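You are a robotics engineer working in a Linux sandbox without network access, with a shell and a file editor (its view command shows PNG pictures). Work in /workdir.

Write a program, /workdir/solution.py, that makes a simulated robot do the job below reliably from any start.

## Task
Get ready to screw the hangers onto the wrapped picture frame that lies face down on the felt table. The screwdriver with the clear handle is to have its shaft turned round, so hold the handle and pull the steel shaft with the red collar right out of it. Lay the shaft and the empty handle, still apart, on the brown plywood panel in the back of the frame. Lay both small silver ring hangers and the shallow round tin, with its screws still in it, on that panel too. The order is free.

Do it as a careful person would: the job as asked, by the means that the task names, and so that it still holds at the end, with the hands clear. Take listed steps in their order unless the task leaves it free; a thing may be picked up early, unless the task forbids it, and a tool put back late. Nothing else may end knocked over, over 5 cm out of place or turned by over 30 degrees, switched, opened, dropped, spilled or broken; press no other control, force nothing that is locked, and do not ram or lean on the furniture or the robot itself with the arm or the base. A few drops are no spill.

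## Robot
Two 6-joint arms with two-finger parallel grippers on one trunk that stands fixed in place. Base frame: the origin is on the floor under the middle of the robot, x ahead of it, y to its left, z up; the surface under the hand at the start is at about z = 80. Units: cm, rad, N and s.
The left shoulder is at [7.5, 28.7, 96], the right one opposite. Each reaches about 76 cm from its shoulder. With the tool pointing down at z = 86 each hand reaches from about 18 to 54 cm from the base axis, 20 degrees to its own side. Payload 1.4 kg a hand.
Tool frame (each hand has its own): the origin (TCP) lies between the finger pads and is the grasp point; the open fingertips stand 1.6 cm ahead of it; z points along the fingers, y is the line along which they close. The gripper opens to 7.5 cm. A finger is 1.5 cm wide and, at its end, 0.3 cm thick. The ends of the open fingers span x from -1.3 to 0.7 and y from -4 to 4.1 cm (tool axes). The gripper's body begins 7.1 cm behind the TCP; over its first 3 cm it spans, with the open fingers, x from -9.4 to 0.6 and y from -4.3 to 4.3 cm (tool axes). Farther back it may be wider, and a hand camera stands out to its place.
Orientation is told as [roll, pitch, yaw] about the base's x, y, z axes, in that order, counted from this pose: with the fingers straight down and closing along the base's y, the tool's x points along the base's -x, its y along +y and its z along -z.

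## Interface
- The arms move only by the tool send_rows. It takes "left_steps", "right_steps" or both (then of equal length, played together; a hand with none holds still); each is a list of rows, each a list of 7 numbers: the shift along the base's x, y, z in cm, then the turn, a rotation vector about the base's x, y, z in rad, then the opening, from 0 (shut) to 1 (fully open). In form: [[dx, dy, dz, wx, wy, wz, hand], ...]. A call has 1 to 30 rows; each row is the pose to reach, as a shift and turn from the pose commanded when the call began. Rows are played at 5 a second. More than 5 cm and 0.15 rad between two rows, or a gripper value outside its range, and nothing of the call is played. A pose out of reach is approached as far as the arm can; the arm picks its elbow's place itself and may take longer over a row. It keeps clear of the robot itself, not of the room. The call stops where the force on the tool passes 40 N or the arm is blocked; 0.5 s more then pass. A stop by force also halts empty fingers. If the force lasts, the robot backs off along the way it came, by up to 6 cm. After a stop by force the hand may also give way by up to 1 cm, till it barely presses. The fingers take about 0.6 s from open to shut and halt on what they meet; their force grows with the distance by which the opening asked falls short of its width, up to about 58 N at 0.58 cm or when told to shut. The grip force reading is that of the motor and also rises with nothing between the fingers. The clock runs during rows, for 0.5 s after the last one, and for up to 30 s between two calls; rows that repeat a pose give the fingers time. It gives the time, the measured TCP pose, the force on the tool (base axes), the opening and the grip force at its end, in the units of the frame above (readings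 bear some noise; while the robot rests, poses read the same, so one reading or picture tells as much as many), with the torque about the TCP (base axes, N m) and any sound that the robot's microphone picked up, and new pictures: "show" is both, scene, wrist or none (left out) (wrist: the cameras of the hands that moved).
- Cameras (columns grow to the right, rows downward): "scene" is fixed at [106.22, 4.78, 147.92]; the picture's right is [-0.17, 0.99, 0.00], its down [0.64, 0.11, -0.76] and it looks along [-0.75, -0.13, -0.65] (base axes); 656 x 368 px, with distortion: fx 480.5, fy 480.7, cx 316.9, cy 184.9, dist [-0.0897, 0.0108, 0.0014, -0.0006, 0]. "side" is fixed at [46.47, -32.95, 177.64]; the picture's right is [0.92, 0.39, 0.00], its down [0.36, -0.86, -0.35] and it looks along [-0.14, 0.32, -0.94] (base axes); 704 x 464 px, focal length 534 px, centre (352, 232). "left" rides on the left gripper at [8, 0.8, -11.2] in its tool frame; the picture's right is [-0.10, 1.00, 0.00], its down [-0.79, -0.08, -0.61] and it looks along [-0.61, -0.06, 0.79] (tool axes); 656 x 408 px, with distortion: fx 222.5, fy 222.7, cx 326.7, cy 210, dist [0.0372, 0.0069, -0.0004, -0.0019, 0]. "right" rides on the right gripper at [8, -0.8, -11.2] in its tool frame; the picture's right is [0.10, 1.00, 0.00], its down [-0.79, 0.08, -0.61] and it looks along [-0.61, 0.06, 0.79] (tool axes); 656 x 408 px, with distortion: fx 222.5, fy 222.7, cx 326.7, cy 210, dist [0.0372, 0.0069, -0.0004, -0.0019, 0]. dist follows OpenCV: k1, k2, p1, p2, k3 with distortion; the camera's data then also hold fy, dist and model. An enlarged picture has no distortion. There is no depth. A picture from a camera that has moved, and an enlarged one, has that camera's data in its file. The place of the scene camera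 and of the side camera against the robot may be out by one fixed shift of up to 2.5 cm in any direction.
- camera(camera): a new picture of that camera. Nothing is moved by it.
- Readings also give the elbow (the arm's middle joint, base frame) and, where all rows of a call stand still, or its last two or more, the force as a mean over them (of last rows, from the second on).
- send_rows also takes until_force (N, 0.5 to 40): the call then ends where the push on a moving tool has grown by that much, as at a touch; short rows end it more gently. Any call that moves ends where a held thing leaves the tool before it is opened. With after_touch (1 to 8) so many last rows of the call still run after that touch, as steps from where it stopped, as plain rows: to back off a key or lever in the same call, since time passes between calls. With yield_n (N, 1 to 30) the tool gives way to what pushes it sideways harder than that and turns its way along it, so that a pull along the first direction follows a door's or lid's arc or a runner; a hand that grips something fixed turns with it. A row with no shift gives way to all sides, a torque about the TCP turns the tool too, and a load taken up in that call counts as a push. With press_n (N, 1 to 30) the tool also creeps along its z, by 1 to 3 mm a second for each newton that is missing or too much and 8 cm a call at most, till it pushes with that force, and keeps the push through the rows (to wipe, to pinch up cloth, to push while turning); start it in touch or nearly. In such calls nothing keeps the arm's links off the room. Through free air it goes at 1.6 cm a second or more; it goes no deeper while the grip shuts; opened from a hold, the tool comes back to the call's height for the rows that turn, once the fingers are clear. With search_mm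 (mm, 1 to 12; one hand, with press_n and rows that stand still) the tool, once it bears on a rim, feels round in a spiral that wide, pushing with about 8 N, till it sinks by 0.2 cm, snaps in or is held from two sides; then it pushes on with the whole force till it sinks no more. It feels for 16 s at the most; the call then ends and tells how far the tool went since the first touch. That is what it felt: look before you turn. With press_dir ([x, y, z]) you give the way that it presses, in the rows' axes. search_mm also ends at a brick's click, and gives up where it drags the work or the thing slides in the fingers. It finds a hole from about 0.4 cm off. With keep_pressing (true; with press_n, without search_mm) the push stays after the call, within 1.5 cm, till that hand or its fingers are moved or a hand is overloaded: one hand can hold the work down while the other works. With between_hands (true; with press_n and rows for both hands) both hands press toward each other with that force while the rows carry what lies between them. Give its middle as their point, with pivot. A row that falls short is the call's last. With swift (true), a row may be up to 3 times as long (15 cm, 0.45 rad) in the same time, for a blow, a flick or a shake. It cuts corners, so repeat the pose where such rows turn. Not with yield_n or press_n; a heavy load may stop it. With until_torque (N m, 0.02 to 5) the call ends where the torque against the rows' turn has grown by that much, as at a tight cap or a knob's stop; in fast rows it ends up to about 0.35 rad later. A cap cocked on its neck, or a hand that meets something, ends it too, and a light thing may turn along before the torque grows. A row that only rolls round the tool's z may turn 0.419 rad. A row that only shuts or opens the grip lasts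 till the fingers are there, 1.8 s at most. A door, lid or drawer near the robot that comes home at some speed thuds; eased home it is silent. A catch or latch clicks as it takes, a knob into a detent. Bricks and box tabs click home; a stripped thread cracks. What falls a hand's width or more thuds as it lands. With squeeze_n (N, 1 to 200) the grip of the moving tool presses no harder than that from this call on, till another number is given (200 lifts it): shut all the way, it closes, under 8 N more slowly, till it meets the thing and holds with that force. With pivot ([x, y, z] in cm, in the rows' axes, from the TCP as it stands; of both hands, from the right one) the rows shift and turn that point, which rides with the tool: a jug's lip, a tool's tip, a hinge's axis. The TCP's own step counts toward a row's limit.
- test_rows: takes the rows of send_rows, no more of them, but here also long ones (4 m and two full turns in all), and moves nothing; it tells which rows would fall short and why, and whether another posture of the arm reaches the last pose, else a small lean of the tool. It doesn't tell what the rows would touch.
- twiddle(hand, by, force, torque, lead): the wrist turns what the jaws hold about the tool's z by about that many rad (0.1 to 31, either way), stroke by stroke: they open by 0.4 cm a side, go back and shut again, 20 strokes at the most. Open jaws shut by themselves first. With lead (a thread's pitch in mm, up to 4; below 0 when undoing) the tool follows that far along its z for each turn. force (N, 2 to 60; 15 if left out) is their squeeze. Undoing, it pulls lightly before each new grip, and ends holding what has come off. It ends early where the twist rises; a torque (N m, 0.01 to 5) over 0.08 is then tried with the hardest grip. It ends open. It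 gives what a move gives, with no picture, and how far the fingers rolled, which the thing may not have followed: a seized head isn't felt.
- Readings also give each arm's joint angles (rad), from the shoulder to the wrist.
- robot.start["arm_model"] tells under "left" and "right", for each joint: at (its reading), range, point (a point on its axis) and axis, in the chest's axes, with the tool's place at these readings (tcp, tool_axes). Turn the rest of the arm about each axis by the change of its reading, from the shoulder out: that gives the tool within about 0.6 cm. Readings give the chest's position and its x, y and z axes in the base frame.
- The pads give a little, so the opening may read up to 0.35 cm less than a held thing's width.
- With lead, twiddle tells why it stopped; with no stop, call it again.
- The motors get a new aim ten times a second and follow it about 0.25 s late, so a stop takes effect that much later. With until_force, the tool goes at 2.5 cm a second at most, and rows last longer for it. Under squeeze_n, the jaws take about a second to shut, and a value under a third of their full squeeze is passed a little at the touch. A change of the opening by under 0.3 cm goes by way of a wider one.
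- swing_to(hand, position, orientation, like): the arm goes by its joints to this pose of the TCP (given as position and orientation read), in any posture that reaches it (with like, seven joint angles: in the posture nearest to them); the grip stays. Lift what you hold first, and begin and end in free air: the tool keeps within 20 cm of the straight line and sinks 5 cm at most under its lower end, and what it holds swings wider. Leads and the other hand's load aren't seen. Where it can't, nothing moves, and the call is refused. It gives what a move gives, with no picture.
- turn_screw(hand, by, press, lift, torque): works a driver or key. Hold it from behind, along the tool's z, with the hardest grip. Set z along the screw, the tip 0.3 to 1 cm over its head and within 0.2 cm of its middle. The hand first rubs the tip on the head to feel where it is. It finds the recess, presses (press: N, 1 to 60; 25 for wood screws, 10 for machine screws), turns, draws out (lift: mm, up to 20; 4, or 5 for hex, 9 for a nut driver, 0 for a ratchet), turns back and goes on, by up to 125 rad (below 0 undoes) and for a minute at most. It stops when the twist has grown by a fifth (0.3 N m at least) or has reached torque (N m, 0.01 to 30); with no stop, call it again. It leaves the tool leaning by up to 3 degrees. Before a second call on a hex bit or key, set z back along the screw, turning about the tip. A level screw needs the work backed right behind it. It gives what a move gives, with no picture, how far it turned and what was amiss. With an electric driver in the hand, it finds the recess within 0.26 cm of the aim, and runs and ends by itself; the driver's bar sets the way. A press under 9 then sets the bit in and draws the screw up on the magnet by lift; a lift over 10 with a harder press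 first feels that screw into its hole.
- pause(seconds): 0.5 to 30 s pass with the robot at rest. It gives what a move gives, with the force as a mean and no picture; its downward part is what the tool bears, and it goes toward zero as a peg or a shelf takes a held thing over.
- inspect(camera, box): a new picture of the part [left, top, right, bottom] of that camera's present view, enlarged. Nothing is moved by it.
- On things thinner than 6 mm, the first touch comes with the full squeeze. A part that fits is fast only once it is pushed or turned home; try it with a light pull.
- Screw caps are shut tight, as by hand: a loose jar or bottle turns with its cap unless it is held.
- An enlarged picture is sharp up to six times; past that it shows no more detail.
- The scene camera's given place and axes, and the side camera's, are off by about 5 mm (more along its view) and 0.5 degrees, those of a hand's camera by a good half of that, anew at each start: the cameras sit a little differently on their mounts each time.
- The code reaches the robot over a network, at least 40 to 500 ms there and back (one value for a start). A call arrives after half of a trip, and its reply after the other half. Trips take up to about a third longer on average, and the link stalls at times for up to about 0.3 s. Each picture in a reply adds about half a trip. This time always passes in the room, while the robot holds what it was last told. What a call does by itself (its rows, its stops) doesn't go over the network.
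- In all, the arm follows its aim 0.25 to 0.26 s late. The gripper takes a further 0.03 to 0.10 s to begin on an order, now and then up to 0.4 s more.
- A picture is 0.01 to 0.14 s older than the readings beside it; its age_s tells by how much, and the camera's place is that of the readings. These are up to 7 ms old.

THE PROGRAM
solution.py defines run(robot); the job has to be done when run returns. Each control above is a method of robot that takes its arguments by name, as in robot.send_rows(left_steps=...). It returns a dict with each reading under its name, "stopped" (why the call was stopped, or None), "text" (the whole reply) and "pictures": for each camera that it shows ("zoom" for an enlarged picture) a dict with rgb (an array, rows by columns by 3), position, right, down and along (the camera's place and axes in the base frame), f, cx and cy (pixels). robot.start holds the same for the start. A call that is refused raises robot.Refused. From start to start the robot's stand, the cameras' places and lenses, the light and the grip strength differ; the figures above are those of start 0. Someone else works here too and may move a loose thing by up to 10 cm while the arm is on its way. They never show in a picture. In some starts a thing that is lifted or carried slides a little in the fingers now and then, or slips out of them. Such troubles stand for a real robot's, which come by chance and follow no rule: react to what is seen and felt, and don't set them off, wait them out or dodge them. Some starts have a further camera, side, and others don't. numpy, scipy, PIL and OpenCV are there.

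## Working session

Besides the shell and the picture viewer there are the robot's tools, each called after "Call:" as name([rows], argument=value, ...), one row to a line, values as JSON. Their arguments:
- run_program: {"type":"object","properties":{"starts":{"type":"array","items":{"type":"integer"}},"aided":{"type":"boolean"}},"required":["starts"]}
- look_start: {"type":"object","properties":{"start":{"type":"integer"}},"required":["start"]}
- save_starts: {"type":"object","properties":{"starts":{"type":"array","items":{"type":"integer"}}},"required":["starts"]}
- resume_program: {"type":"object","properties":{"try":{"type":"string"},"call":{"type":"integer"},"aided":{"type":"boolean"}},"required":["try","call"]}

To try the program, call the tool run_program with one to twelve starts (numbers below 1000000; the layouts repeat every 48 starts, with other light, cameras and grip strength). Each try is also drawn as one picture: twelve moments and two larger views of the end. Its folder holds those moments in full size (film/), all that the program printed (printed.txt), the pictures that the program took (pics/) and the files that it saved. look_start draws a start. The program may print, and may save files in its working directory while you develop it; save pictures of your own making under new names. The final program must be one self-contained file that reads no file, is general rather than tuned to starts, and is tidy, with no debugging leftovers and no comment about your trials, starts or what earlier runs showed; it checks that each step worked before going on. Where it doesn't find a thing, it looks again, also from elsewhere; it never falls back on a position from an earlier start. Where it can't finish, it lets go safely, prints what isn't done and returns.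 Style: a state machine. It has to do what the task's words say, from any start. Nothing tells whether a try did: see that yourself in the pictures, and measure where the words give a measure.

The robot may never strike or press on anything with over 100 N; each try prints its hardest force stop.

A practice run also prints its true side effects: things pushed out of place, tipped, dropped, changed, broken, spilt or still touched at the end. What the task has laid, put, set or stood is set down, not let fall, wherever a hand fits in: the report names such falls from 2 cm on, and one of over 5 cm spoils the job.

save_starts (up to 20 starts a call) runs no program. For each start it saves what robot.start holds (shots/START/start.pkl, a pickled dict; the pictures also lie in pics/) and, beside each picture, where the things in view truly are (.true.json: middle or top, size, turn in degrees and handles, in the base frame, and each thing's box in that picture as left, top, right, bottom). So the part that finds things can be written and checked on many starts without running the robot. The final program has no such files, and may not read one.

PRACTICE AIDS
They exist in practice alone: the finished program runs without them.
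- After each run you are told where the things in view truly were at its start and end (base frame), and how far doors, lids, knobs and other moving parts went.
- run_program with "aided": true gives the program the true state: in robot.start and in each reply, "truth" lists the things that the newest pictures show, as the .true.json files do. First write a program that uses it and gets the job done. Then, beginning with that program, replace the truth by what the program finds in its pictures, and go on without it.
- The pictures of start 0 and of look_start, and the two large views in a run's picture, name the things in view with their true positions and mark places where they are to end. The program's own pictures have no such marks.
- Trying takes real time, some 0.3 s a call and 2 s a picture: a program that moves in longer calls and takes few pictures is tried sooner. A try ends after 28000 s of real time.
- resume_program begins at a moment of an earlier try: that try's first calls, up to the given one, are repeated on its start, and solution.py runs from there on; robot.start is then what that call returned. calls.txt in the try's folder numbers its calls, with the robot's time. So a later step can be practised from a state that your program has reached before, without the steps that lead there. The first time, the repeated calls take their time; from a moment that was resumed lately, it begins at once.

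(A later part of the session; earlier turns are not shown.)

```bash
cd /workdir && cat src/f_job.py
```

```text
# ---------------------------------------------------------------- the job

REST = {"left": ((22, 30, 102), (0, 15)), "right": ((24, -36, 101), (0, 15))}
SURVEY = {      # places and attitudes from which the hand cameras overlook the table
    "left": [((42, 4, 92), (0, 15, -40)), ((42, -4, 93), (-75, 20, 15)), ((40, 2, 95), (-50, 15)),
             ((40, 16, 98), (0, 5))],
    "right": [((33, -32, 97), (-15, 5)), ((44, -28, 95), (40, 10)), ((52, -18, 93), (90, 15, -15)),
              ((46, -14, 94), (0, 10)), ((38, -12, 94), (-10, 15, 35)), ((36, -12, 98), (20, 5)),
              ((37, 2, 95), (50, 15))]}
SPARE_SPOT = (9.0, -2.0)    # a part of the panel that is in nothing's way
LEG = 9                     # poses of a route after which a load is checked
MOST_TRIES = 20             # looks for one thing and attempts at it
MOST_PINCHES = 4            # attempts at the steel while the handle stays in one grip
MOST_STATES = 600


class Job:
    """The state machine: every state is a method that returns the next state, or None at the end."""

    def __init__(self, robot):
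        self.link = Link(robot)
        chest = np.array(robot.start["chest position"])
        self.calibration = Calibration({hand: Kinematics(robot.start["arm_model"][hand], chest) for hand in HANDS})
        self.arms = self.left, self.right = [Arm(self.link, hand, self.calibration) for hand in HANDS]
        self.views = [arm.view_of(robot.start["pictures"][arm.hand]) for arm in self.arms]
        self.surveys = 0
        self.scene = None
        self.arm = self.thing = None    # the working arm and what it works on
        self.hold = self.berth = None   # the planned pinch, against the thing, and the pose for laying it
        self.collar = None              # the shaft's pose in the held screwdriver
        self.pinches = 0
        self.loosened = False           # whether the shaft has left its catch

    def run(self):
        state = self.survey
        try:
            for _ in range(MOST_STATES):
                state = state()
                if state is None:
                    break
        except self.link.robot.Refused as refusal:
            print("The robot refused a call:", refusal)
        self.finish()

    # ---- movements that several states use

    def travel(self, arm, goal):
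        """Takes an empty hand to a pose, over all that lies on the table."""
        arm.bias = np.zeros(6)
        arm.move(*self.scene.route(arm, goal) if self.scene else [goal])

    def rest(self, arm):
        place, angles = REST[arm.hand]
        if not arm.load and np.linalg.norm(arm.pose()[0] - place) > 3:
            self.travel(arm, (np.array(place, float), attitude(*angles)))

    def use(self, arm):
        """Makes this the working arm and gets the other one out of its way."""
        self.arm = arm
        self.rest(self.left if arm is self.right else self.right)

    def by_nearness(self, point):
        return sorted(self.arms, key=lambda arm: spacing(point, arm.kinematics.base))

    def turn_of(self, thing):
        """Missing things come first, then the screwdriver, then what the left arm can least help with."""
        distance = spacing(thing.middle(), self.left.kinematics.base) if thing.seen else 0.0
        return thing.seen, thing.kind is not DRIVER_KIND, -distance

    def overlook(self, point, height, swing=0.0):
        """Pictures of the surroundings of a point: one, from as near as an arm can get, or none."""
        arm = self.by_nearness(point)[0]
        natural = bearing(point - arm.kinematics.base)
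        above = np.r_[point[:2], self.scene.ground(point) + height]
        for back in range(3, 30, 3):
            for lean in (5, 15, 25, 32):
                pose = above - back * heading(natural), attitude(natural + swing, lean)
                if arm.reaches(pose):
                    self.use(arm)
                    self.travel(arm, pose)
                    return [arm.look()]
        return []

    def sight(self):
        """Whether the working hand sees its thing, half hidden by the fingers, about as it was thought to lie."""
        thing, expected, rest = self.thing, self.thing.pose, self.thing.rest
        seen = self.scene.track(thing, [self.arm.look()], thing.kind.faint)
        shift, swing = np.linalg.norm(twist_between(expected, thing.pose).reshape(2, 3), axis=1)
        return seen and thing.rest == rest and shift < 1.0 and swing < 0.25

    def holding(self, stop):
        """Whether the working hand still has its load after a move; notes how the load now sits."""
        arm, kind = self.arm, self.thing.kind
        if stop:
            arm.grip(0, kind.squeeze, 3)
        if arm.has_load() and kind.play:
            arm.load.examine(arm.look(learn=False), arm.pose())
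        return arm.has_load()

    def haul(self, goal, go_on, arrive):
        """One leg of the loaded hand's way to a goal; returns the state that follows."""
        self.arm.bias = np.zeros(6)
        route = self.scene.route(self.arm, goal)
        if not self.holding(self.arm.move(*route[:LEG], speed=1.5)):
            return self.lost
        return go_on if spacing(self.arm.pose()[0], goal[0]) > 2.5 or len(route) > LEG else arrive

    # ---- states: getting to know the table

    def survey(self):
        """Pictures from both hands; the felt in them shows where the hands really are."""
        if self.surveys == 3:
            return None
        shift = self.surveys * np.array([-1.5, -2.0, 1.0])
        self.surveys += 1
        for arm in self.arms:
            self.use(arm)
            for place, angles in SURVEY[arm.hand]:
                arm.move((place + shift, attitude(*angles)))
                self.views.append(arm.look(learn=False))
        tied = self.calibration.build(self.views)
        return self.find_panel if all(tied.count(hand) >= 3 for hand in HANDS) else self.survey

    def find_panel(self):
        seeds = level_grid((30, -10), (66, 40), 2, TABLE + PANEL_RISE).reshape(-1, 3)
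        matches = search(PLYWOOD, self.views, seeds, np.arange(-40, 41, 8.0), 15, (1, 0.5, 0.25, 0.12), 2, 0.35)
        if not matches or matches[0][1] < 0.45:
            return self.survey
        self.scene = Scene(matches[0][0])
        return self.find_things

    def find_things(self):
        """First places for all things, and the fingertips' true seats, seen against the panel."""
        scene, views = self.scene, [view for view in self.views if view.hand == "right"]
        for thing in scene.things:
            scene.find(thing, views, scene.low, scene.at(FRAME[0], 2 - FRAME[1])[:2])
        for arm in self.arms:
            arm.tip = self.calibration.fingertip(arm.hand)
        self.travel(self.right, (scene.at(-10, -7, 7), attitude(50, 25)))
        self.right.measure_fingertips()
        return self.choose

    def choose(self):
        """What is held is laid down first; then comes the next thing that is not on the panel."""
        for arm in self.arms:
            if arm.load:
                self.use(arm)
                self.thing = arm.load.thing
                return self.carry
        waiting = [thing for thing in self.scene.things if thing.tries < MOST_TRIES and not self.scene.done(thing)]
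        if not waiting:
            return self.review
        self.thing = min(waiting, key=self.turn_of)
        self.thing.tries += 1
        return self.plan if self.thing.seen else self.seek

    def seek(self):
        """Looks for a missing thing: around its last place first, then over the whole table."""
        scene, thing = self.scene, self.thing
        stops = [scene.at(x, y) for y in (-52, -38, -24, -10, 5) for x in (-10, 6)]
        if thing.pose:
            last = thing.middle()
            around = [last + 7 * heading(angle) for angle in (180, 270, 0, 90)]
            stops = [last, *around] + sorted(stops, key=lambda stop: spacing(stop, last))
        for stop in stops:
            middle = np.clip(stop[:2], scene.low + 8, scene.high - 8)
            views = self.overlook(np.r_[middle, TABLE], 11.0, 25.0 * (thing.tries % 3 - 1))
            if scene.find(thing, views, middle - 14, middle + 14):
                return self.choose
        thing.tries += 6
        return self.choose

    # ---- states: moving one thing

    def plan(self):
        """Picks the arm and the pinch from which the thing can also be laid on the panel."""
        scene, thing = self.scene, self.thing
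        arms = [self.right] if thing.kind is DRIVER_KIND else self.by_nearness(thing.middle())
        holds = [(arm, pose) for arm in arms for pose in islice(scene.holds(thing, arm), 12)]
        for room, (arm, pose) in product((ROOMY, TIGHT), holds):
            self.berth = scene.berth(arm, Load(thing, relative(pose, thing.pose)), room)
            if self.berth or thing.kind is DRIVER_KIND:
                self.use(arm)
                self.hold = relative(thing.pose, pose)
                return self.approach
        return self.make_room if holds and any(map(scene.done, scene.others(thing))) else self.clear_way

    def clear_way(self):
        """No hand can get at the thing: its nearest neighbour goes first, and it is looked at anew."""
        self.thing.seen, middle = False, self.thing.middle()
        near = [other for other in self.scene.others(self.thing) if other.seen and other.gap(middle) < 6]
        if not near:
            return self.choose
        self.thing = min(near, key=lambda other: other.gap(middle))
        if self.scene.done(self.thing):
            self.thing.spot = SPARE_SPOT
        return self.plan

    def make_room(self):
        """No free place is in reach: what lies nearest to the thing's best spot is laid farther off."""
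        spot = self.scene.at(*self.thing.spot)
        self.thing = min(filter(self.scene.done, self.scene.others(self.thing)), key=lambda other: other.gap(spot))
        self.thing.spot = SPARE_SPOT
        return self.plan

    def approach(self):
        """Hovers over the thing and checks that it lies as the plan has it."""
        self.arm.opening = self.thing.kind.opening
        self.travel(self.arm, raised(compose(self.thing.pose, self.hold), 4.0))
        return self.grasp if self.sight() else self.choose

    def grasp(self):
        """Goes down around the thing, checks it once more between the fingers and shuts them."""
        arm, thing, kind = self.arm, self.thing, self.thing.kind
        goal = compose(thing.pose, self.hold)
        ahead = 0.3 if kind.rise else 1.0
        arm.settle(raised(goal, kind.top + 0.8), 0.28, heed=(ahead, 1, 0.35))
        if arm.move(goal, speed=0.7) or not self.sight():
            return self.back_off
        if arm.settle(compose(thing.pose, self.hold), 0.25, heed=(ahead, 1, 1)) > 0.7:
            return self.back_off
        seat = relative(arm.pose(), thing.pose)
        if not kind.fits(arm.grip(0, kind.squeeze, 3)):
            return self.back_off
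        if arm.width < kind.steady and thing.tries < MOST_TRIES - 8:
            return self.regrip
        arm.load, thing.pose, thing.seen = Load(thing, seat, self.berth), None, False
        return self.lift

    def regrip(self):
        """A narrow pinch tips the tin, and it may jerk: it is let go and taken further round its rim."""
        arm, thing = self.arm, self.thing
        thing.pose = thing.pose[0], turn(np.radians(15) * UP) @ thing.pose[1]
        arm.grip(thing.kind.opening, steps=3)
        arm.withdraw(5.0)
        self.sight()
        return self.choose

    def back_off(self):
        """Opens and draws back; the thing is then looked for anew."""
        self.arm.grip(self.thing.kind.opening, steps=3)
        self.arm.withdraw(5.0)
        self.thing.seen = False
        return self.choose

    def lift(self):
        if not self.holding(self.arm.move(raised(self.arm.pose(), 2.0), speed=0.7)):
            return self.lost
        return self.present if self.thing.kind is DRIVER_KIND else self.carry

    def lost(self):
        """The load is gone: it is to be sought below where the hand is."""
        arm, thing = self.arm, self.thing
        thing.pose, arm.load = self.scene.laid(thing, compose(arm.pose(), arm.load.seat)), None
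        return self.back_off

    def carry(self):
        load = self.arm.load
        load.berth = self.scene.berth(self.arm, load) or load.berth
        return self.haul(raised(load.berth, 1.2), self.carry, self.set_down) if load.berth else self.put_aside

    def put_aside(self):
        """The load is to be laid down right where it is."""
        pose = self.arm.pose()
        self.arm.load.berth = raised(pose, -self.scene.headroom(pose, body_of(self.arm), 0.0))
        return self.set_down

    def set_down(self):
        """Lowers the load till it bears, opens slowly and looks at the result."""
        arm, thing, berth = self.arm, self.thing, self.arm.load.berth
        arm.settle(raised(berth, 1.2), 0.4, heed=(1, 1, 0.35))
        arm.move(raised(berth, -0.25), speed=0.4)
        if arm.pose()[0][2] > berth[0][2] + 0.3:
            arm.sink(0.5)
        thing.pose, arm.load = self.scene.laid(thing, compose(arm.pose(), arm.load.seat)), None
        arm.grip(arm.width + 0.7, steps=3)
        arm.grip(min(arm.width + 1.0, thing.kind.opening), steps=2)
        arm.withdraw(5.0)
        self.sight()
        return self.choose

    # ---- states: taking the screwdriver apart

    def present(self):
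        """The right hand holds the screwdriver low over the panel, rolled to make room for the left."""
        load, self.pinches = self.right.load, 0
        axes = attitude(8, 0, 45) @ DOWN @ load.level()
        return self.haul((self.scene.at(-4.3, -4.2, 3.9) - axes @ load.seat[0], axes), self.present, self.eye_collar)

    def steel_hold(self, short=0.0):
        """The left hand's pose on the steel in front of the collar, or that far short of it."""
        place, axis = self.collar[0], self.collar[1][:, 0]
        axes = turn(np.cross(heading(bearing(axis)), axis)) @ attitude(bearing(axis), 15, -45)
        inward = unit(axes[:, 2] - axis * (axes[:, 2] @ axis))
        return place + 2.6 * axis + (1.2 - short) * inward, axes

    def eye_collar(self):
        """The left hand looks at the collar from two sides, wherever along the axis it now sits."""
        left, right = self.left, self.right
        self.pinches += 1
        self.collar = place, axes = compose(right.pose(), right.load.seat)
        left.opening = FULL_OPENING
        self.travel(left, (self.scene.at(-4, 3, 11), attitude(0, 15)))
        left.measure_fingertips()
        views = [left.look(learn=False)]
        left.opening = 3.2
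        left.move(self.steel_hold(9.0), self.steel_hold(5.0))
        views.append(left.look(learn=False))
        freedoms = [np.r_[way, 0, 0, 0] for way in axes.T] + [np.r_[0, 0, 0, way / 12] for way in axes.T[1:]]
        steps = 0.5, 0.4, 0.3, 0.2, 0.2, 0.1, 0.1, 0.05
        collar, score = max((refine(COLLAR, views, (place + out * axes[:, 0], axes), freedoms, steps)
                             for out in np.arange(-1.5, 7, 1.5)), key=lambda fit: fit[1])
        if right.has_load() and score > 0.55 and self.pinches <= MOST_PINCHES:
            self.collar = collar
            return self.pinch_steel
        if self.loosened and score <= 0.55:
            return self.part
        self.use(right)
        return self.carry if right.has_load() else self.lost

    def pinch_steel(self):
        left = self.left
        left.move(self.steel_hold(3.0), speed=1.0)
        left.move(self.steel_hold(), speed=0.8)
        left.settle(self.steel_hold(), 0.3)
        seat = relative(left.pose(), self.collar)
        if not 0.25 < left.grip(0, steps=3) < 0.9:
            return self.release_steel
        left.load = Load(Thing(SHAFT_KIND), seat)
        return self.pull

    def release_steel(self):
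        self.left.load = None
        self.left.grip(3.2, steps=3)
        self.left.withdraw(5.0)
        return self.eye_collar

    def pull(self):
        """The hands part along the shaft till they are farther apart than it sticks in the handle."""
        left, right, axis = self.left, self.right, self.collar[1][:, 0]
        start = (left.reading[0] - right.reading[0]) @ axis
        steps = np.outer([0.8, 1.6, 2.4], np.r_[axis, 0, 0, 0, 0])
        for _ in range(8):
            if self.link.send(left_steps=steps.tolist(), right_steps=(-0.25 * steps).tolist()):
                left.grip(0, steps=3)
            self.loosened |= "pop" in self.link.readings["text"]
            if not (left.has_load() and right.has_load()):
                break
            if (left.reading[0] - right.reading[0]) @ axis - start > MOUTH - INNER_BLADE + 3:
                return self.part
        if right.has_load() or not left.has_load():
            return self.release_steel
        return self.part if self.loosened else self.hand_over

    def hand_over(self):
        """The handle has slipped off with the shaft still fast in it: the left hand lays both down."""
        self.right.load, self.left.load.thing = None, self.thing
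        self.right.grip(DRIVER_KIND.opening)
        self.right.withdraw(5.0)
        self.use(self.left)
        return self.carry

    def part(self):
        """From here on there are two things; one that its hand has lost lies somewhere below."""
        self.scene.things[:1] = parts = Thing(SHAFT_KIND), Thing(HANDLE_KIND)
        for arm, thing in zip(self.arms, parts):
            if arm.has_load():
                arm.load = Load(thing, arm.load.seat)
            else:
                thing.pose, arm.load = self.scene.laid(thing, self.collar), None
                arm.withdraw(4.0)
        return self.choose

    # ---- states: the end

    def review(self):
        """A last look at every thing on the panel; one that is not there any more is taken up again."""
        scene = self.scene
        laid = list(filter(scene.done, scene.things))
        for thing in laid:
            scene.track(thing, self.overlook(thing.middle(), 9.0), thing.kind.faint + 0.2)
        return None if all(map(scene.done, laid)) else self.choose

    def finish(self):
        """Lays down whatever is still held, takes the hands away and tells how things stand."""
        for arm in self.arms:
            if arm.load:
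                self.arm, self.thing = arm, arm.load.thing
                self.put_aside()
                self.set_down()
            self.rest(arm)
        if self.scene is None:
            print("Not done: the frame was not found, and nothing was moved.")
            return
        undone = [thing.kind.name for thing in self.scene.things if not self.scene.done(thing)]
        print("Not done: " + ", ".join(undone) if undone else "Done.")


def run(robot):
    Job(robot).run()
```

Call:
run_program(starts=[19,4,31,23,40,0])

```text
start 19: the program ran to its end; ended at 257 s after 130 calls; force stops 0; side effects: none; picture: runs/025_start19/film.png
truly, at the start (base frame, cm): screwdriver middle [57.9, -16.4, 81.2], turned 3.0 degrees; frame back top [50.0, 17.5, 82.1], turned -90.0 degrees; picture hanger middle [51.9, -11.0, 80.7], turned 0.0 degrees; picture hanger middle [44.9, -13.0, 80.7], turned 0.0 degrees; screw tin middle [48.0, -27.0, 80.7], turned -90.0 degrees; wood screw middle [46.8, -27.6, 80.6], turned 25.0 degrees; wrapped picture frame middle [50.0, 17.5, 81.3], turned -90.0 degrees; screwdriver shaft middle [57.8, -11.0, 81.1], turned 3.0 degrees; cardboard strip middle [54.9, -46.5, 80.1], turned -90.0 degrees
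truly, at the end (base frame, cm): screwdriver middle [37.8, 23.2, 83.3], turned -14.0 degrees; frame back top [50.0, 17.5, 82.1], turned -90.0 degrees; picture hanger middle [37.2, 9.5, 83.0], turned 49.0 degrees; picture hanger middle [37.0, 14.2, 82.9], turned 50.0 degrees; screw tin middle [51.8, 10.9, 82.8], turned -80.0 degrees; wrapped picture frame middle [50.0, 17.5, 81.3], turned -90.0 degrees; screwdriver shaft middle [54.7, 24.0, 82.9], turned -98.0 degrees; cardboard strip middle [54.9, -46.5, 80.1], turned -90.0 degrees; stapler base middle [61.7, -46.5, 80.2], turned to 0.1 degrees (shut 170.0, open 0.0)
truly, parts that move: stapler base turns from 170 (shut) to 0 (open) degrees: 0.1 at the start, 0.1 to 0.1 on the way, 0.1 at the end; stapler handle turns from 0 (shut) to 8 (open) degrees: -0 at the start, -0 to -0 on the way, -0 at the end
Done.

start 4: the program ran to its end; ended at 337 s after 177 calls; force stops 0; side effects: none; picture: runs/025_start4/film.png
truly, at the start (base frame, cm): screwdriver middle [57.9, -11.4, 81.2], turned 3.0 degrees; frame back top [50.0, 22.5, 82.1], turned -90.0 degrees; picture hanger middle [51.9, -6.0, 80.7], turned 0.0 degrees; picture hanger middle [44.9, -8.0, 80.7], turned 0.0 degrees; screw tin middle [48.0, -22.0, 80.7], turned -90.0 degrees; wrapped picture frame middle [50.0, 22.5, 81.3], turned -90.0 degrees; cardboard strip middle [54.9, -41.5, 80.1], turned -90.0 degrees; hanging cord middle [52.2, -61.7, 80.2]; wood screw middle [46.8, -22.6, 80.6], turned 25.0 degrees; wood screw middle [49.2, -23.8, 80.6], turned -179.0 degrees; screwdriver shaft middle [57.8, -6.0, 81.1], turned 3.0 degrees; stapler base middle [61.7, -41.5, 80.2], turned to 0.1 degrees (shut 170.0, open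 0.0)
truly, at the end (base frame, cm): screwdriver middle [37.9, 22.8, 83.3], turned -17.0 degrees; frame back top [50.0, 22.5, 82.1], turned -90.0 degrees; picture hanger middle [44.0, 23.1, 82.2], turned -178.0 degrees; picture hanger middle [37.1, 14.2, 83.0], turned 51.0 degrees; screw tin middle [45.5, 16.1, 82.8], turned -68.0 degrees; wood screw middle [44.6, 17.3, 82.8], turned -29.0 degrees; wood screw middle [45.7, 17.4, 82.8], turned 121.0 degrees; wood screw middle [44.8, 15.1, 82.8], turned 44.0 degrees; wood screw middle [47.5, 14.7, 82.8], turned -160.0 degrees; wrapped picture frame middle [50.0, 22.5, 81.3], turned -90.0 degrees; screwdriver shaft middle [54.9, 28.5, 82.9], turned -93.0 degrees; cardboard strip middle [54.9, -41.5, 80.1], turned -90.0 degrees; hanging cord middle [52.2, -61.7, 80.2]
truly, parts that move: stapler base turns from 170 (shut) to 0 (open) degrees: 0.1 at the start, 0.1 to 0.1 on the way, 0.1 at the end; stapler handle turns from 0 (shut) to 8 (open) degrees: -0 at the start, -0 to -0 on the way, -0 at the end
Done.
back_off:hg seek:hg back_off:hg seek:hg back_off:hg seek:hg

start 31: the program ran to its end; ended at 280 s after 133 calls; force stops 0; side effects: none; picture: runs/025_start31/film.png
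truly, at the start (base frame, cm): screwdriver middle [57.9, -16.4, 81.2], turned 3.0 degrees; frame back top [50.0, 17.5, 82.1], turned -90.0 degrees; picture hanger middle [51.9, -11.0, 80.7], turned 0.0 degrees; picture hanger middle [44.9, -13.0, 80.7], turned 0.0 degrees; screw tin middle [48.0, -27.0, 80.7], turned -90.0 degrees; wrapped picture frame middle [50.0, 17.5, 81.3], turned -90.0 degrees; wood screw middle [46.8, -27.6, 80.6], turned 25.0 degrees; cardboard strip middle [54.9, -46.5, 80.1], turned -90.0 degrees; wood screw middle [49.2, -28.8, 80.6], turned -179.0 degrees; hanging cord middle [52.2, -66.7, 80.2]; stapler base middle [61.7, -46.5, 80.2], turned to 0.1 degrees (shut 170.0, open 0.0); screwdriver shaft middle [57.8, -11.0, 81.1], turned 3.0 degrees
truly, at the end (base frame, cm): screwdriver middle [37.7, 23.0, 83.3], turned -18.0 degrees; frame back top [50.0, 17.5, 82.1], turned -90.0 degrees; picture hanger middle [36.7, 9.6, 82.8], turned 53.0 degrees; picture hanger middle [41.1, 8.7, 82.8], turned 46.0 degrees; screw tin middle [51.0, 11.4, 82.8], turned -45.0 degrees; wrapped picture frame middle [50.0, 17.5, 81.3], turned -90.0 degrees; wood screw middle [49.6, 12.2, 82.8], turned -8.0 degrees; wood screw middle [50.6, 12.7, 82.8], turned 138.0 degrees; screwdriver shaft middle [55.2, 24.1, 82.9], turned -98.0 degrees; cardboard strip middle [54.9, -46.5, 80.1], turned -90.0 degrees; wood screw middle [50.7, 10.1, 82.8], turned 69.0 degrees; wood screw middle [53.3, 10.8, 82.8], turned -136.0 degrees; stapler base middle [61.7, -46.5, 80.2], turned to 0.1 degrees (shut 170.0, open 0.0)
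truly, parts that move: stapler base turns from 170 (shut) to 0 (open) degrees: 0.1 at the start, 0.1 to 0.1 on the way, 0.1 at the end; stapler handle turns from 0 (shut) to 8 (open) degrees: -0 at the start, -0 to -0 on the way, -0 at the end
Done.
set_down#69:reach

start 23: the program ran to its end; ended at 257 s after 134 calls; force stops 0; side effects: none; picture: runs/025_start23/film.png
truly, at the start (base frame, cm): screwdriver middle [57.9, -16.4, 81.2], turned 3.0 degrees; frame back top [50.0, 17.5, 82.1], turned -90.0 degrees; picture hanger middle [51.9, -11.0, 80.7], turned 0.0 degrees; picture hanger middle [44.9, -13.0, 80.7], turned 0.0 degrees; screw tin middle [48.0, -27.0, 80.7], turned -90.0 degrees; wrapped picture frame middle [50.0, 17.5, 81.3], turned -90.0 degrees; cardboard strip middle [54.9, -46.5, 80.1], turned -90.0 degrees; hanging cord middle [52.2, -66.7, 80.2]; stapler base middle [61.7, -46.5, 80.2], turned to 0.1 degrees (shut 170.0, open 0.0); screwdriver shaft middle [57.8, -11.0, 81.1], turned 3.0 degrees
truly, at the end (base frame, cm): screwdriver middle [38.0, 22.3, 83.3], turned -16.0 degrees; frame back top [50.0, 17.5, 82.1], turned -90.0 degrees; picture hanger middle [36.5, 9.8, 82.8], turned 52.0 degrees; picture hanger middle [37.4, 14.4, 82.8], turned 20.0 degrees; screw tin middle [44.9, 11.1, 82.8], turned -80.0 degrees; wood screw middle [45.8, 9.7, 82.8], turned -159.0 degrees; wrapped picture frame middle [50.0, 17.5, 81.3], turned -90.0 degrees; wood screw middle [47.9, 11.1, 82.8], turned -147.0 degrees; cardboard strip middle [54.9, -46.5, 80.1], turned -90.0 degrees; screwdriver shaft middle [54.8, 23.8, 82.9], turned -97.0 degrees
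truly, parts that move: stapler base turns from 170 (shut) to 0 (open) degrees: 0.1 at the start, 0.1 to 0.1 on the way, 0.1 at the end; stapler handle turns from 0 (shut) to 8 (open) degrees: -0 at the start, -0 to -0 on the way, -0 at the end
Done.

start 40: the program ran to its end; ended at 268 s after 129 calls; force stops 0; side effects: none; picture: runs/025_start40/film.png
truly, at the start (base frame, cm): screwdriver middle [57.9, -16.4, 81.2], turned 3.0 degrees; frame back top [50.0, 17.5, 82.1], turned -90.0 degrees; picture hanger middle [51.9, -11.0, 80.7], turned 0.0 degrees; picture hanger middle [44.9, -13.0, 80.7], turned 0.0 degrees; screw tin middle [48.0, -27.0, 80.7], turned -90.0 degrees; wrapped picture frame middle [50.0, 17.5, 81.3], turned -90.0 degrees; wood screw middle [47.4, -25.5, 80.6], turned -50.0 degrees; wood screw middle [46.8, -27.6, 80.6], turned 25.0 degrees; wood screw middle [49.2, -28.8, 80.6], turned -179.0 degrees; screwdriver shaft middle [57.8, -11.0, 81.1], turned 3.0 degrees; cardboard strip middle [54.9, -46.5, 80.1], turned -90.0 degrees
truly, at the end (base frame, cm): screwdriver middle [38.2, 23.4, 83.3], turned -16.0 degrees; frame back top [50.0, 17.5, 82.1], turned -90.0 degrees; picture hanger middle [36.9, 9.8, 82.8], turned 51.0 degrees; picture hanger middle [41.2, 8.9, 82.8], turned 46.0 degrees; screw tin middle [51.7, 11.6, 82.8], turned -66.0 degrees; wrapped picture frame middle [50.0, 17.5, 81.3], turned -90.0 degrees; wood screw middle [50.4, 12.6, 82.8], turned -25.0 degrees; cardboard strip middle [54.9, -46.5, 80.1], turned -90.0 degrees; screwdriver shaft middle [55.0, 23.1, 82.9], turned -99.0 degrees; wood screw middle [51.5, 12.8, 82.8], turned 126.0 degrees; wood screw middle [50.8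, 10.5, 82.8], turned 47.0 degrees; wood screw middle [53.5, 10.3, 82.8], turned -155.0 degrees; stapler base middle [61.7, -46.5, 80.2], turned to 0.1 degrees (shut 170.0, open 0.0)
truly, parts that move: stapler handle turns from 0 (shut) to 8 (open) degrees: -0 at the start, -0 to -0 on the way, -0 at the end; stapler base turns from 170 (shut) to 0 (open) degrees: 0.1 at the start, 0.1 to 0.1 on the way, 0.1 at the end
Done.
set_down#67:reach

start 0: the program ran to its end; ended at 248 s after 129 calls; force stops 0; side effects: none; picture: runs/025_start0/film.png
truly, at the start (base frame, cm): screwdriver middle [52.9, -16.4, 81.2], turned 3.0 degrees; frame back top [45.0, 17.5, 82.1], turned -90.0 degrees; picture hanger middle [46.9, -11.0, 80.7], turned 0.0 degrees; picture hanger middle [39.9, -13.0, 80.7], turned 0.0 degrees; screw tin middle [43.0, -27.0, 80.7], turned -90.0 degrees; wrapped picture frame middle [45.0, 17.5, 81.3], turned -90.0 degrees; cardboard strip middle [49.9, -46.5, 80.1], turned -90.0 degrees; wood screw middle [41.8, -27.6, 80.6], turned 25.0 degrees; wood screw middle [44.2, -28.8, 80.6], turned -179.0 degrees; hanging cord middle [47.2, -66.7, 80.2]; stapler base middle [56.7, -46.5, 80.2], turned to 0.1 degrees (shut 170.0, open 0.0); screwdriver shaft middle [52.8, -11.0, 81.1], turned 3.0 degrees; stapler middle [60.3, -37.6, 80.5], turned 68.0 degrees; stapler handle middle [61.0, -35.9, 82.2], turned to -0.0 degrees (shut 0.0, open 8.0)
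truly, at the end (base frame, cm): screwdriver middle [32.8, 23.4, 83.3], turned -10.0 degrees; frame back top [45.0, 17.5, 82.1], turned -90.0 degrees; picture hanger middle [31.8, 9.6, 82.8], turned 57.0 degrees; picture hanger middle [36.6, 9.3, 83.0], turned 50.0 degrees; screw tin middle [47.3, 11.8, 82.8], turned -49.0 degrees; wrapped picture frame middle [45.0, 17.5, 81.3], turned -90.0 degrees; screwdriver shaft middle [49.8, 23.3, 82.9], turned -100.0 degrees; cardboard strip middle [49.9, -46.5, 80.1], turned -90.0 degrees; wood screw middle [45.8, 12.3, 82.8], turned -8.0 degrees; wood screw middle [46.8, 12.8, 82.8], turned 144.0 degrees; wood screw middle [46.9, 10.5, 82.8], turned 68.0 degrees; wood screw middle [49.4, 11.2, 82.8], turned -138.0 degrees; stapler base middle [56.7, -46.5, 80.2], turned to 0.1 degrees (shut 170.0, open 0.0); stapler handle middle [61.0, -35.9, 82.2], turned to -0.0 degrees (shut 0.0, open 8.0); stapler middle [60.3, -37.6, 80.5], turned 68.0 degrees; hanging cord middle [47.2, -66.7, 80.2]
truly, parts that move: stapler base turns from 170 (shut) to 0 (open) degrees: 0.1 at the start, 0.1 to 0.1 on the way, 0.1 at the end; stapler handle turns from 0 (shut) to 8 (open) degrees: -0 at the start, -0 to -0 on the way, -0 at the end
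Done.
```

```bash
cd /workdir && cat dev/tr.sh; cat dev/wrap.py; grep -n "back_off\|seek\|approach\|grasp" runs/025_start4/trace.txt | head -60
```

```text
#!/bin/sh
# tr.sh run from to
sed -n "/$2/,/$3/p" runs/$1/trace.txt | grep -v 'camera' | sed 's/  */ /g' | cut -c1-${4:-150}


import pickle as _pk, time as _time, traceback as _tb
class Rec:
    """dev only: records every call"""
    def __init__(s,robot): s._r=robot; s.start=robot.start; s.Refused=robot.Refused; s.log=[]; s.tag=''; s.out=open('trace.txt','w'); s.states=[]; s.odd=[]
    def __getattr__(s,n):
        def f(**k):
            r=('HOOK' in globals() and HOOK(s,n,k)) or getattr(s._r,n)(**k); d=dict(r); d['args']=k; d['call']=n; s.log.append((s.tag,d))
            if n=='send_rows':
                if r['stopped'] or 'out of reach' in r['text']: s.odd.append('%s#%d:%s'%(s.tag,len(s.log),'left' if 'left the tool' in r['text'] else (r['stopped'] or 'reach')[:60]))
                for h in HANDS:
                    if h+'_steps' in k: s.say('  #%d'%len(s.log),h[0],'t',r['time'],'n',len(k[h+'_steps']),r[h+'_position'],'F',r[h+'_ft_force'],'w',r[h+'_grip_width'],r[h+'_grasp_force'],('STOP '+r['stopped']) if r['stopped'] else '',*['!!'+l for l in r['text'].split('\n') if 'reach' in l or 'sound' in l or 'heard' in l])
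            else: s.say('  #%d'%len(s.log),n,k.get('camera'))
            return r
        return f
    def say(s,*a): print(*a,file=s.out,flush=True)
np.set_printoptions(precision=2,suppress=True,linewidth=170)
_STATES='survey find_panel find_things choose seek plan clear_way make_room approach grasp regrip back_off lift lost carry put_aside set_down present eye_collar pinch_steel release_steel pull hand_over part review finish'.split()
_EXTRA=[]; _LIMIT=700
def run(robot):
    rb=Rec(robot); G=globals(); placed={}; found=[]; undo=[]
    def patch(o,n,after,before=None):
        f=getattr(o,n) if not isinstance(o,dict) else o[n]
        def g(*a,**k):
            if before: before(*a)
            t=_time.process_time(); r=f(*a,**k); after(r,_time.process_time()-t,*a); return r
        put=(lambda v:o.__setitem__(n,v)) if isinstance(o,dict) else (lambda v:setattr(o,n,v))
        put(g); undo.append(lambda:put(f))
    ps=lambda p:'%s y%.0f'%(p[0],bearing(p[1][:,0]))
    patch(G,'search',lambda r,t,*a: found.append(r))
    def seen(r,t,s,th,*a):
        m=sorted([(sc,k,p) for k,f in enumerate(found) for p,sc in f],key=lambda e:-e[0])
        rb.say('    SEE',th.kind.name,r,'rest',th.rest,*['%.2f/%d@%s'%(sc,k,ps(p)) for sc,k,p in m[:2]],'%.1fs'%t)
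    patch(Scene,'match',seen,lambda *a: found.clear())
    patch(Scene,'berth',lambda r,t,s,arm,l,*a: r and rb.say('    berth',l.thing.kind.name,r and (r[0],round(bearing(r[1][:,1])-90),round(np.degrees(np.arccos(-r[1][2,2])))),'%.1fs'%t))
    patch(Arm,'settle',lambda r,t,s,p,*a: rb.say('    settle',s.pose()[0]-p[0]))
    patch(Arm,'move',lambda r,t,s,*p: rb.say('    miss',s.pose()[0]-p[-1][0],'room %.2f'%job.scene.headroom(s.pose(),body_of(s),0.,floor=82.6) if s.load else ''))
    patch(Arm,'measure_fingertips',lambda r,t,s: rb.say('    tip',s.tip,s.calibration.fingertip(s.hand)))
    patch(Arm,'look',lambda r,t,s: placed.__setitem__(len(rb.log),(r.pose,s.tip,s.load and (s.load.thing.kind.name,s.load.seat))))
    patch(G,'refine',lambda r,t,sh,v,p,fr,*a: rb.tag in('lift','carry','present','eye_collar') and rb.say('    FIT %.2f'%r[1],r[0][0]-p[0],'deg',np.degrees(turn_vector(r[0][1]@p[1].T))))
    patch(Calibration,'build',lambda r,t,*a: rb.say('    tied',r.count('left'),r.count('right'),'%.1fs'%t))
    def enter(n):
        def f(j):
            rb.tag=n; rb.states.append(n)
            if n in ('seek','regrip','lost','back_off','clear_way','make_room','put_aside','release_steel','hand_over'): rb.odd.append(n+':'+j.thing.kind.name)
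            if n!='choose': rb.say(n.upper(),j.thing and j.thing.kind.name,j.arm and j.arm.hand,j.arm and j.arm.pose()[0])
            if n=='find_things': rb.say('    panel',ps(j.scene.panel))
            if len(rb.log)>_LIMIT and n!='finish': raise RuntimeError('dev: too long')
        return f
    for n in _STATES+_EXTRA:
        if hasattr(Job,n): patch(Job,n,lambda *a:0,enter(n))
    job=rb.job=Job(rb)
    try: job.run()
    except Exception:
        rb.say(_tb.format_exc()); print('EXC',_tb.format_exc()[-400:])
    finally:
        for u in undo: u()
        if rb.odd: print(*[o.replace('screwdriver','drv').replace('hanger','hg') for o in rb.odd if not o.startswith('lost') and ':left' not in o][:30])
        _pk.dump((rb.start,rb.log),open('log.pkl','wb'))
        _pk.dump((placed,job.scene and job.scene.panel),open('placed.pkl','wb'))
```

View /workdir/runs/025_start4/film.png

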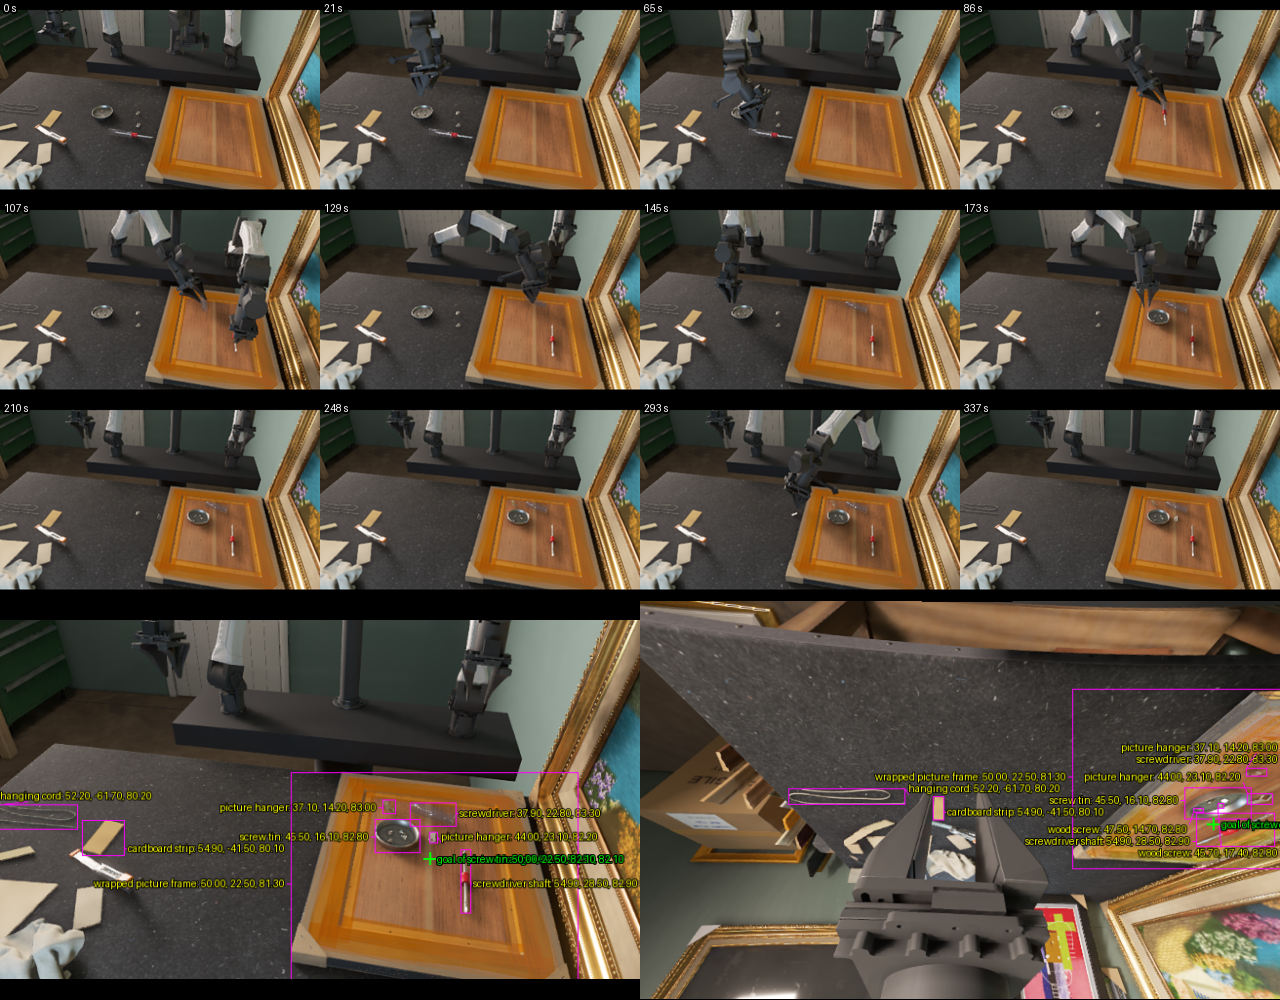

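```bash
cd /workdir && grep -n "BACK_OFF" runs/025_start4/trace.txt; awk '/PLAN hanger/{c++} c>=2' runs/025_start4/trace.txt | grep -v camera | sed 's/  */ /g' | cut -c1-170 | head -130
```

```text
256:BACK_OFF hanger right [45.29  4.2  83.9 ]
328:BACK_OFF hanger left [44.82  2.88 80.61]
358:BACK_OFF hanger left [45.15  1.69 80.61]
PLAN hanger left [41.67 5.92 90.77]
 berth hanger (array([35.52, 16.6 , 82.25]), 58, 32) 0.0s
 #111 l t 210.1 n 19 [24.81, 28.74, 104.7] F [1.1, -1.7, 1.6] w 2.1 0.0 
 miss [ 0.3 -0.13 0.01] 
APPROACH hanger right [ 23.85 -35.85 101.26]
 #112 r t 215.1 n 22 [45.43, -8.41, 85.81] F [0.2, -0.7, 1.4] w 3.2 0.1 
 miss [ 0.08 -0.06 0.3 ] 
 SEE hanger True rest 0 0.99/0@[44.29 -6.13 80. ] y1 0.0s
GRASP hanger right [45.32 -6.23 84.47]
 #114 r t 217.1 n 3 [45.24, -8.29, 83.76] F [1.9, 0.1, 1.2] w 3.2 0.0 
 miss [-0.06 -0.03 -0.13] 
 settle [-0.06 -0.03 -0.13]
 #115 r t 218.6 n 5 [45.25, -8.29, 81.37] F [-1.3, -0.5, 2.1] w 3.2 0.1 
 miss [-0.06 -0.03 -0.11] 
 SEE hanger True rest 0 0.85/0@[44.41 -6.16 80. ] y1 0.65/2@[44.02 -5.53 80. ] y44 0.2s
 #117 r t 220.4 n 2 [45.45, -8.56, 81.41] F [-3.2, -2.5, -0.7] w 3.2 0.1 
 miss [-0.08 -0.11 -0.08] 
 settle [-0.08 -0.11 -0.08]
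 #118 r t 222.9 n 5 [45.6, -8.62, 81.55] F [-2.6, -1.0, 1.2] w 1.43 16.3 
LIFT hanger right [45.39 -6.31 80.21]
 #119 r t 224.3 n 4 [45.66, -8.68, 83.35] F [-0.1, 0.7, -1.3] w 1.43 16.1 
 miss [ 0.07 -0.04 -0.2 ] room -0.68
CARRY hanger right [45.46 -6.35 82.01]
 berth hanger (array([35.56, 15.85, 82.2 ]), 57, 32) 0.0s
 #120 r t 228.7 n 19 [40.09, 5.1, 85.61] F [-2.7, -3.2, -0.5] w 1.43 15.8 
 miss [-0.4 0.09 0.21] room 1.51
CARRY hanger right [38.99 7.37 84.19]
 berth hanger (array([35.56, 15.85, 82.2 ]), 57, 32) 0.0s
 #121 r t 231.9 n 13 [37.44, 13.95, 84.86] F [0.5, 0.7, 1.2] w 1.43 16.0 
 miss [ 0.17 0.32 -0.04] room 0.68
SET_DOWN hanger right [35.73 16.17 83.36]
 settle [ 0.17 0.32 -0.04]
 #122 r t 233.5 n 5 [37.25, 13.57, 83.66] F [1.0, 0.4, 2.1] w 1.43 16.3 
 miss [-0. -0.09 0.21] room -0.51
 #123 r t 235.5 n 5 [37.32, 13.62, 83.65] F [-0.6, 0.4, 3.4] w 2.14 0.1 
 #124 r t 237.1 n 4 [37.41, 13.59, 83.67] F [-0.3, -0.5, 2.6] w 3.13 0.1 
 #125 r t 238.6 n 5 [35.51, 11.21, 87.27] F [1.1, 0.7, -0.8] w 3.14 0.0 
 miss [-0.31 -0.26 -0.63] 
 SEE hanger True rest 0 0.71/1@[35.65 15.92 82.1 ] y66 0.58/3@[34.93 16.18 82.1 ] y123 0.1s
PLAN hanger right [33.91 13.32 85.77]
 berth hanger (array([41.06, 25.89, 82.25]), -7, 32) 0.1s
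 #127 r t 248.0 n 29 [22.99, -36.56, 102.74] F [0.7, 1.1, -1.6] w 3.14 0.0 
 miss [-0.18 0.05 0.17] 
APPROACH hanger left [ 22.26 29.89 101.97]
 #128 l t 253.1 n 21 [45.47, -0.04, 87.36] F [1.5, -0.8, 1.6] w 3.2 0.0 
 miss [-0.23 0.12 -0.13] 
 SEE hanger True rest 2 0.42/0@[44.39 2.58 80. ] y20 0.42/1@[44.33 2.55 80. ] y-20 0.1s
GRASP hanger left [44.85 3.26 84.24]
 #130 l t 254.8 n 3 [45.59, -0.28, 85.53] F [1.5, 1.3, 1.5] w 3.2 0.0 
 miss [ 0.11 -0.02 -0.12] 
 settle [ 0.11 -0.02 -0.12]
 #131 l t 256.4 n 5 [45.59, -0.45, 83.5] F [0.5, 0.3, 0.9] w 3.2 0.0 
 miss [ 0.11 -0.17 0.23] 
 SEE hanger True rest 2 0.48/2@[44.97 2.52 80. ] y40 0.44/1@[45.43 2.13 80. ] y-1 0.1s
 settle [-0.01 -0.21 0.04]
 #133 l t 259.8 n 5 [45.57, -0.42, 83.93] F [1.9, 1.3, 3.6] w 0.0 5.8 
BACK_OFF hanger left [44.82 2.88 80.61]
 #134 l t 261.5 n 5 [45.51, -0.47, 83.47] F [-0.3, 0.8, 2.4] w 3.22 0.4 
 #135 l t 263.1 n 5 [45.51, 2.5, 87.04] F [0.7, -0.8, -2.5] w 3.22 0.0 
 miss [-0.08 0.17 -0.55] 
SEEK hanger left [44.53 5.68 83.84]
 #136 l t 266.5 n 14 [42.84, 0.88, 93.59] F [-8.1, 7.3, -3.6] w 3.22 0.1 
 miss [-0.05 0.15 0.23] 
 SEE hanger True rest 2 0.94/0@[44.52 2.51 80. ] y3 0.65/0@[44.71 2.51 80. ] y-177 0.3s
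PLAN hanger left [41.74 4.92 91.15]
 berth hanger (array([41.85, 25.17, 82.42]), -8, 33) 0.1s
APPROACH hanger left [41.74 4.92 91.15]
 #138 l t 272.1 n 12 [44.6, -2.63, 87.18] F [-2.2, 3.2, 1.2] w 3.22 0.1 
 miss [ 0.15 -0. 0.34] 
 SEE hanger True rest 2 0.82/0@[44.4 2.72 80. ] y13 0.63/3@[44.49 2.56 80. ] y8 0.1s
GRASP hanger left [45.01 2.1 84.54]
 #140 l t 274.5 n 5 [44.64, -2.67, 85.14] F [-6.6, 7.8, -0.1] w 3.22 0.0 
 miss [ 0.15 -0.04 0.12] 
 settle [ 0.15 -0.04 0.12]
 #141 l t 276.1 n 5 [44.49, -2.83, 83.07] F [5.0, -7.4, 5.0] w 3.19 0.1 
 miss [ 0.03 -0.16 0.47] 
 SEE hanger True rest 2 0.88/0@[44.61 2.59 80. ] y9 0.75/3@[44.4 2.75 80. ] y16 0.1s
 #143 l t 277.7 n 3 [44.68, -2.66, 83.2] F [2.3, -5.4, 4.6] w 3.2 0.0 
 miss [-0.05 0.17 0.5 ] 
 #144 l t 278.7 n 2 [44.69, -2.67, 83.13] F [-5.6, 5.9, 4.1] w 3.2 0.0 
 miss [-0.08 0.15 0.43] 
 settle [-0.08 0.15 0.43]
 #145 l t 281.6 n 5 [44.94, -3.12, 83.16] F [-2.2, 0.4, 2.6] w 0.02 0.0 
BACK_OFF hanger left [45.15 1.69 80.61]
 #146 l t 283.7 n 5 [45.2, -2.3, 83.12] F [0.9, -0.6, 4.6] w 3.13 0.1 
 #147 l t 285.3 n 5 [42.06, -4.14, 85.62] F [0.5, 0.7, -1.9] w 3.18 0.1 
 miss [-0.52 -0.01 -1.33] 
SEEK hanger left [42.47 0.62 83.28]
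 #148 l t 289.3 n 17 [43.24, -0.77, 93.48] F [-7.9, 6.2, -4.4] w 3.18 0.0 
 miss [ 0.36 -0.96 -0.04] 
 SEE hanger True rest 2 0.98/0@[43.26 0.94 80. ] y108 0.56/0@[43.97 5.23 82.35] y14 0.3s
PLAN hanger left [42.3 3.32 90.86]
 berth hanger (array([41.1 , 25.14, 82.25]), -8, 32) 0.1s
APPROACH hanger left [42.3 3.32 90.86]
 #150 l t 293.0 n 9 [42.65, -1.53, 87.28] F [-1.3, 0.6, 1.7] w 3.18 0.0 
 miss [-0.92 0.12 -0.31] 
 SEE hanger True rest 2 0.74/0@[43.26 1. 80. ] y112 0.53/3@[43.39 0.7 80. ] y111 0.1s
GRASP hanger left [42.18 1.71 84. ]
 #152 l t 294.9 n 3 [43.25, -1.38, 85.74] F [0.4, -1.3, 1.6] w 3.18 0.0 
 miss [-0.22 0.19 -0.17] 
 #153 l t 295.9 n 2 [43.78, -1.65, 86.08] F [-4.0, 1.1, 0.0] w 3.18 0.0 
 miss [ 0.35 -0.1 0.13] 
 settle [ 0.35 -0.1 0.13]
 #154 l t 297.4 n 5 [43.6, -1.74, 83.45] F [-2.2, 1.5, 2.5] w 3.18 0.1 
 miss [ 0.15 -0.13 -0.09] 
 SEE hanger True rest 2 0.38/2@[42.15 1.94 80. ] y-163 0.38/2@[43.47 2.31 80. ] y36 0.2s
 #156 l t 298.8 n 2 [43.7, -1.59, 83.54] F [3.6, -2.9, -0.3] w 3.18 0.0 
 miss [ 0.21 0.05 -0.13] 
 #157 l t 299.8 n 2 [43.44, -1.76, 83.54] F [2.6, 0.0, -0.1] w 3.18 0.5 
 miss [-0.04 -0.12 -0.13] 
 settle [-0.04 -0.12 -0.13]
 #158 l t 302.4 n 5 [43.35, -1.72, 83.56] F [2.6, -2.4, 0.0] w 1.43 16.2 
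LIFT hanger left [42.89 1.57 80.05]
 #159 l t 303.7 n 4 [43.17, -1.56, 85.42] F [-0.6, -0.1, -1.9] w 1.43 17.1 
 miss [-0.19 0.14 -0.11] room -0.70
CARRY hanger left [42.7 1.71 81.94]
 berth hanger (array([41.1 , 25.14, 82.2 ]), -8, 32) 0.1s
 #160 l t 308.1 n 19 [42.75, 14.55, 88.23] F [3.7, -2.5, -0.2] w 1.43 16.3 
 miss [-0.15 -0. -0.03] room 1.27
CARRY hanger left [41.48 17.33 84.81]
 berth hanger (array([41.1 , 25.14, 82.2 ]), -8, 32) 0.1s
 #161 l t 311.0 n 11 [42.85, 22.84, 86.84] F [0.3, -0.4, 0.8] w 1.43 16.4 
 miss [-0.02 0.2 0.08] room 0.85
SET_DOWN hanger left [41.08 25.34 83.48]
 settle [-0.02 0.2 0.08]
 #162 l t 312.5 n 5 [42.9, 22.48, 85.5] F [0.2, 1.6, 1.7] w 1.43 16.6 
 miss [ 0.06 -0.15 0.16] room -0.51
 #163 l t 314.1 n 5 [42.99, 22.35, 85.48] F [0.2, 1.1, 2.8] w 2.15 0.7 
 #164 l t 315.6 n 4 [42.99, 22.26, 85.48] F [-3.2, 0.2, 1.5] w 3.12 0.0 
 #165 l t 317.2 n 5 [40.42, 23.07, 89.57] F [3.5, -1.4, -0.4] w 3.13 0.1 
```

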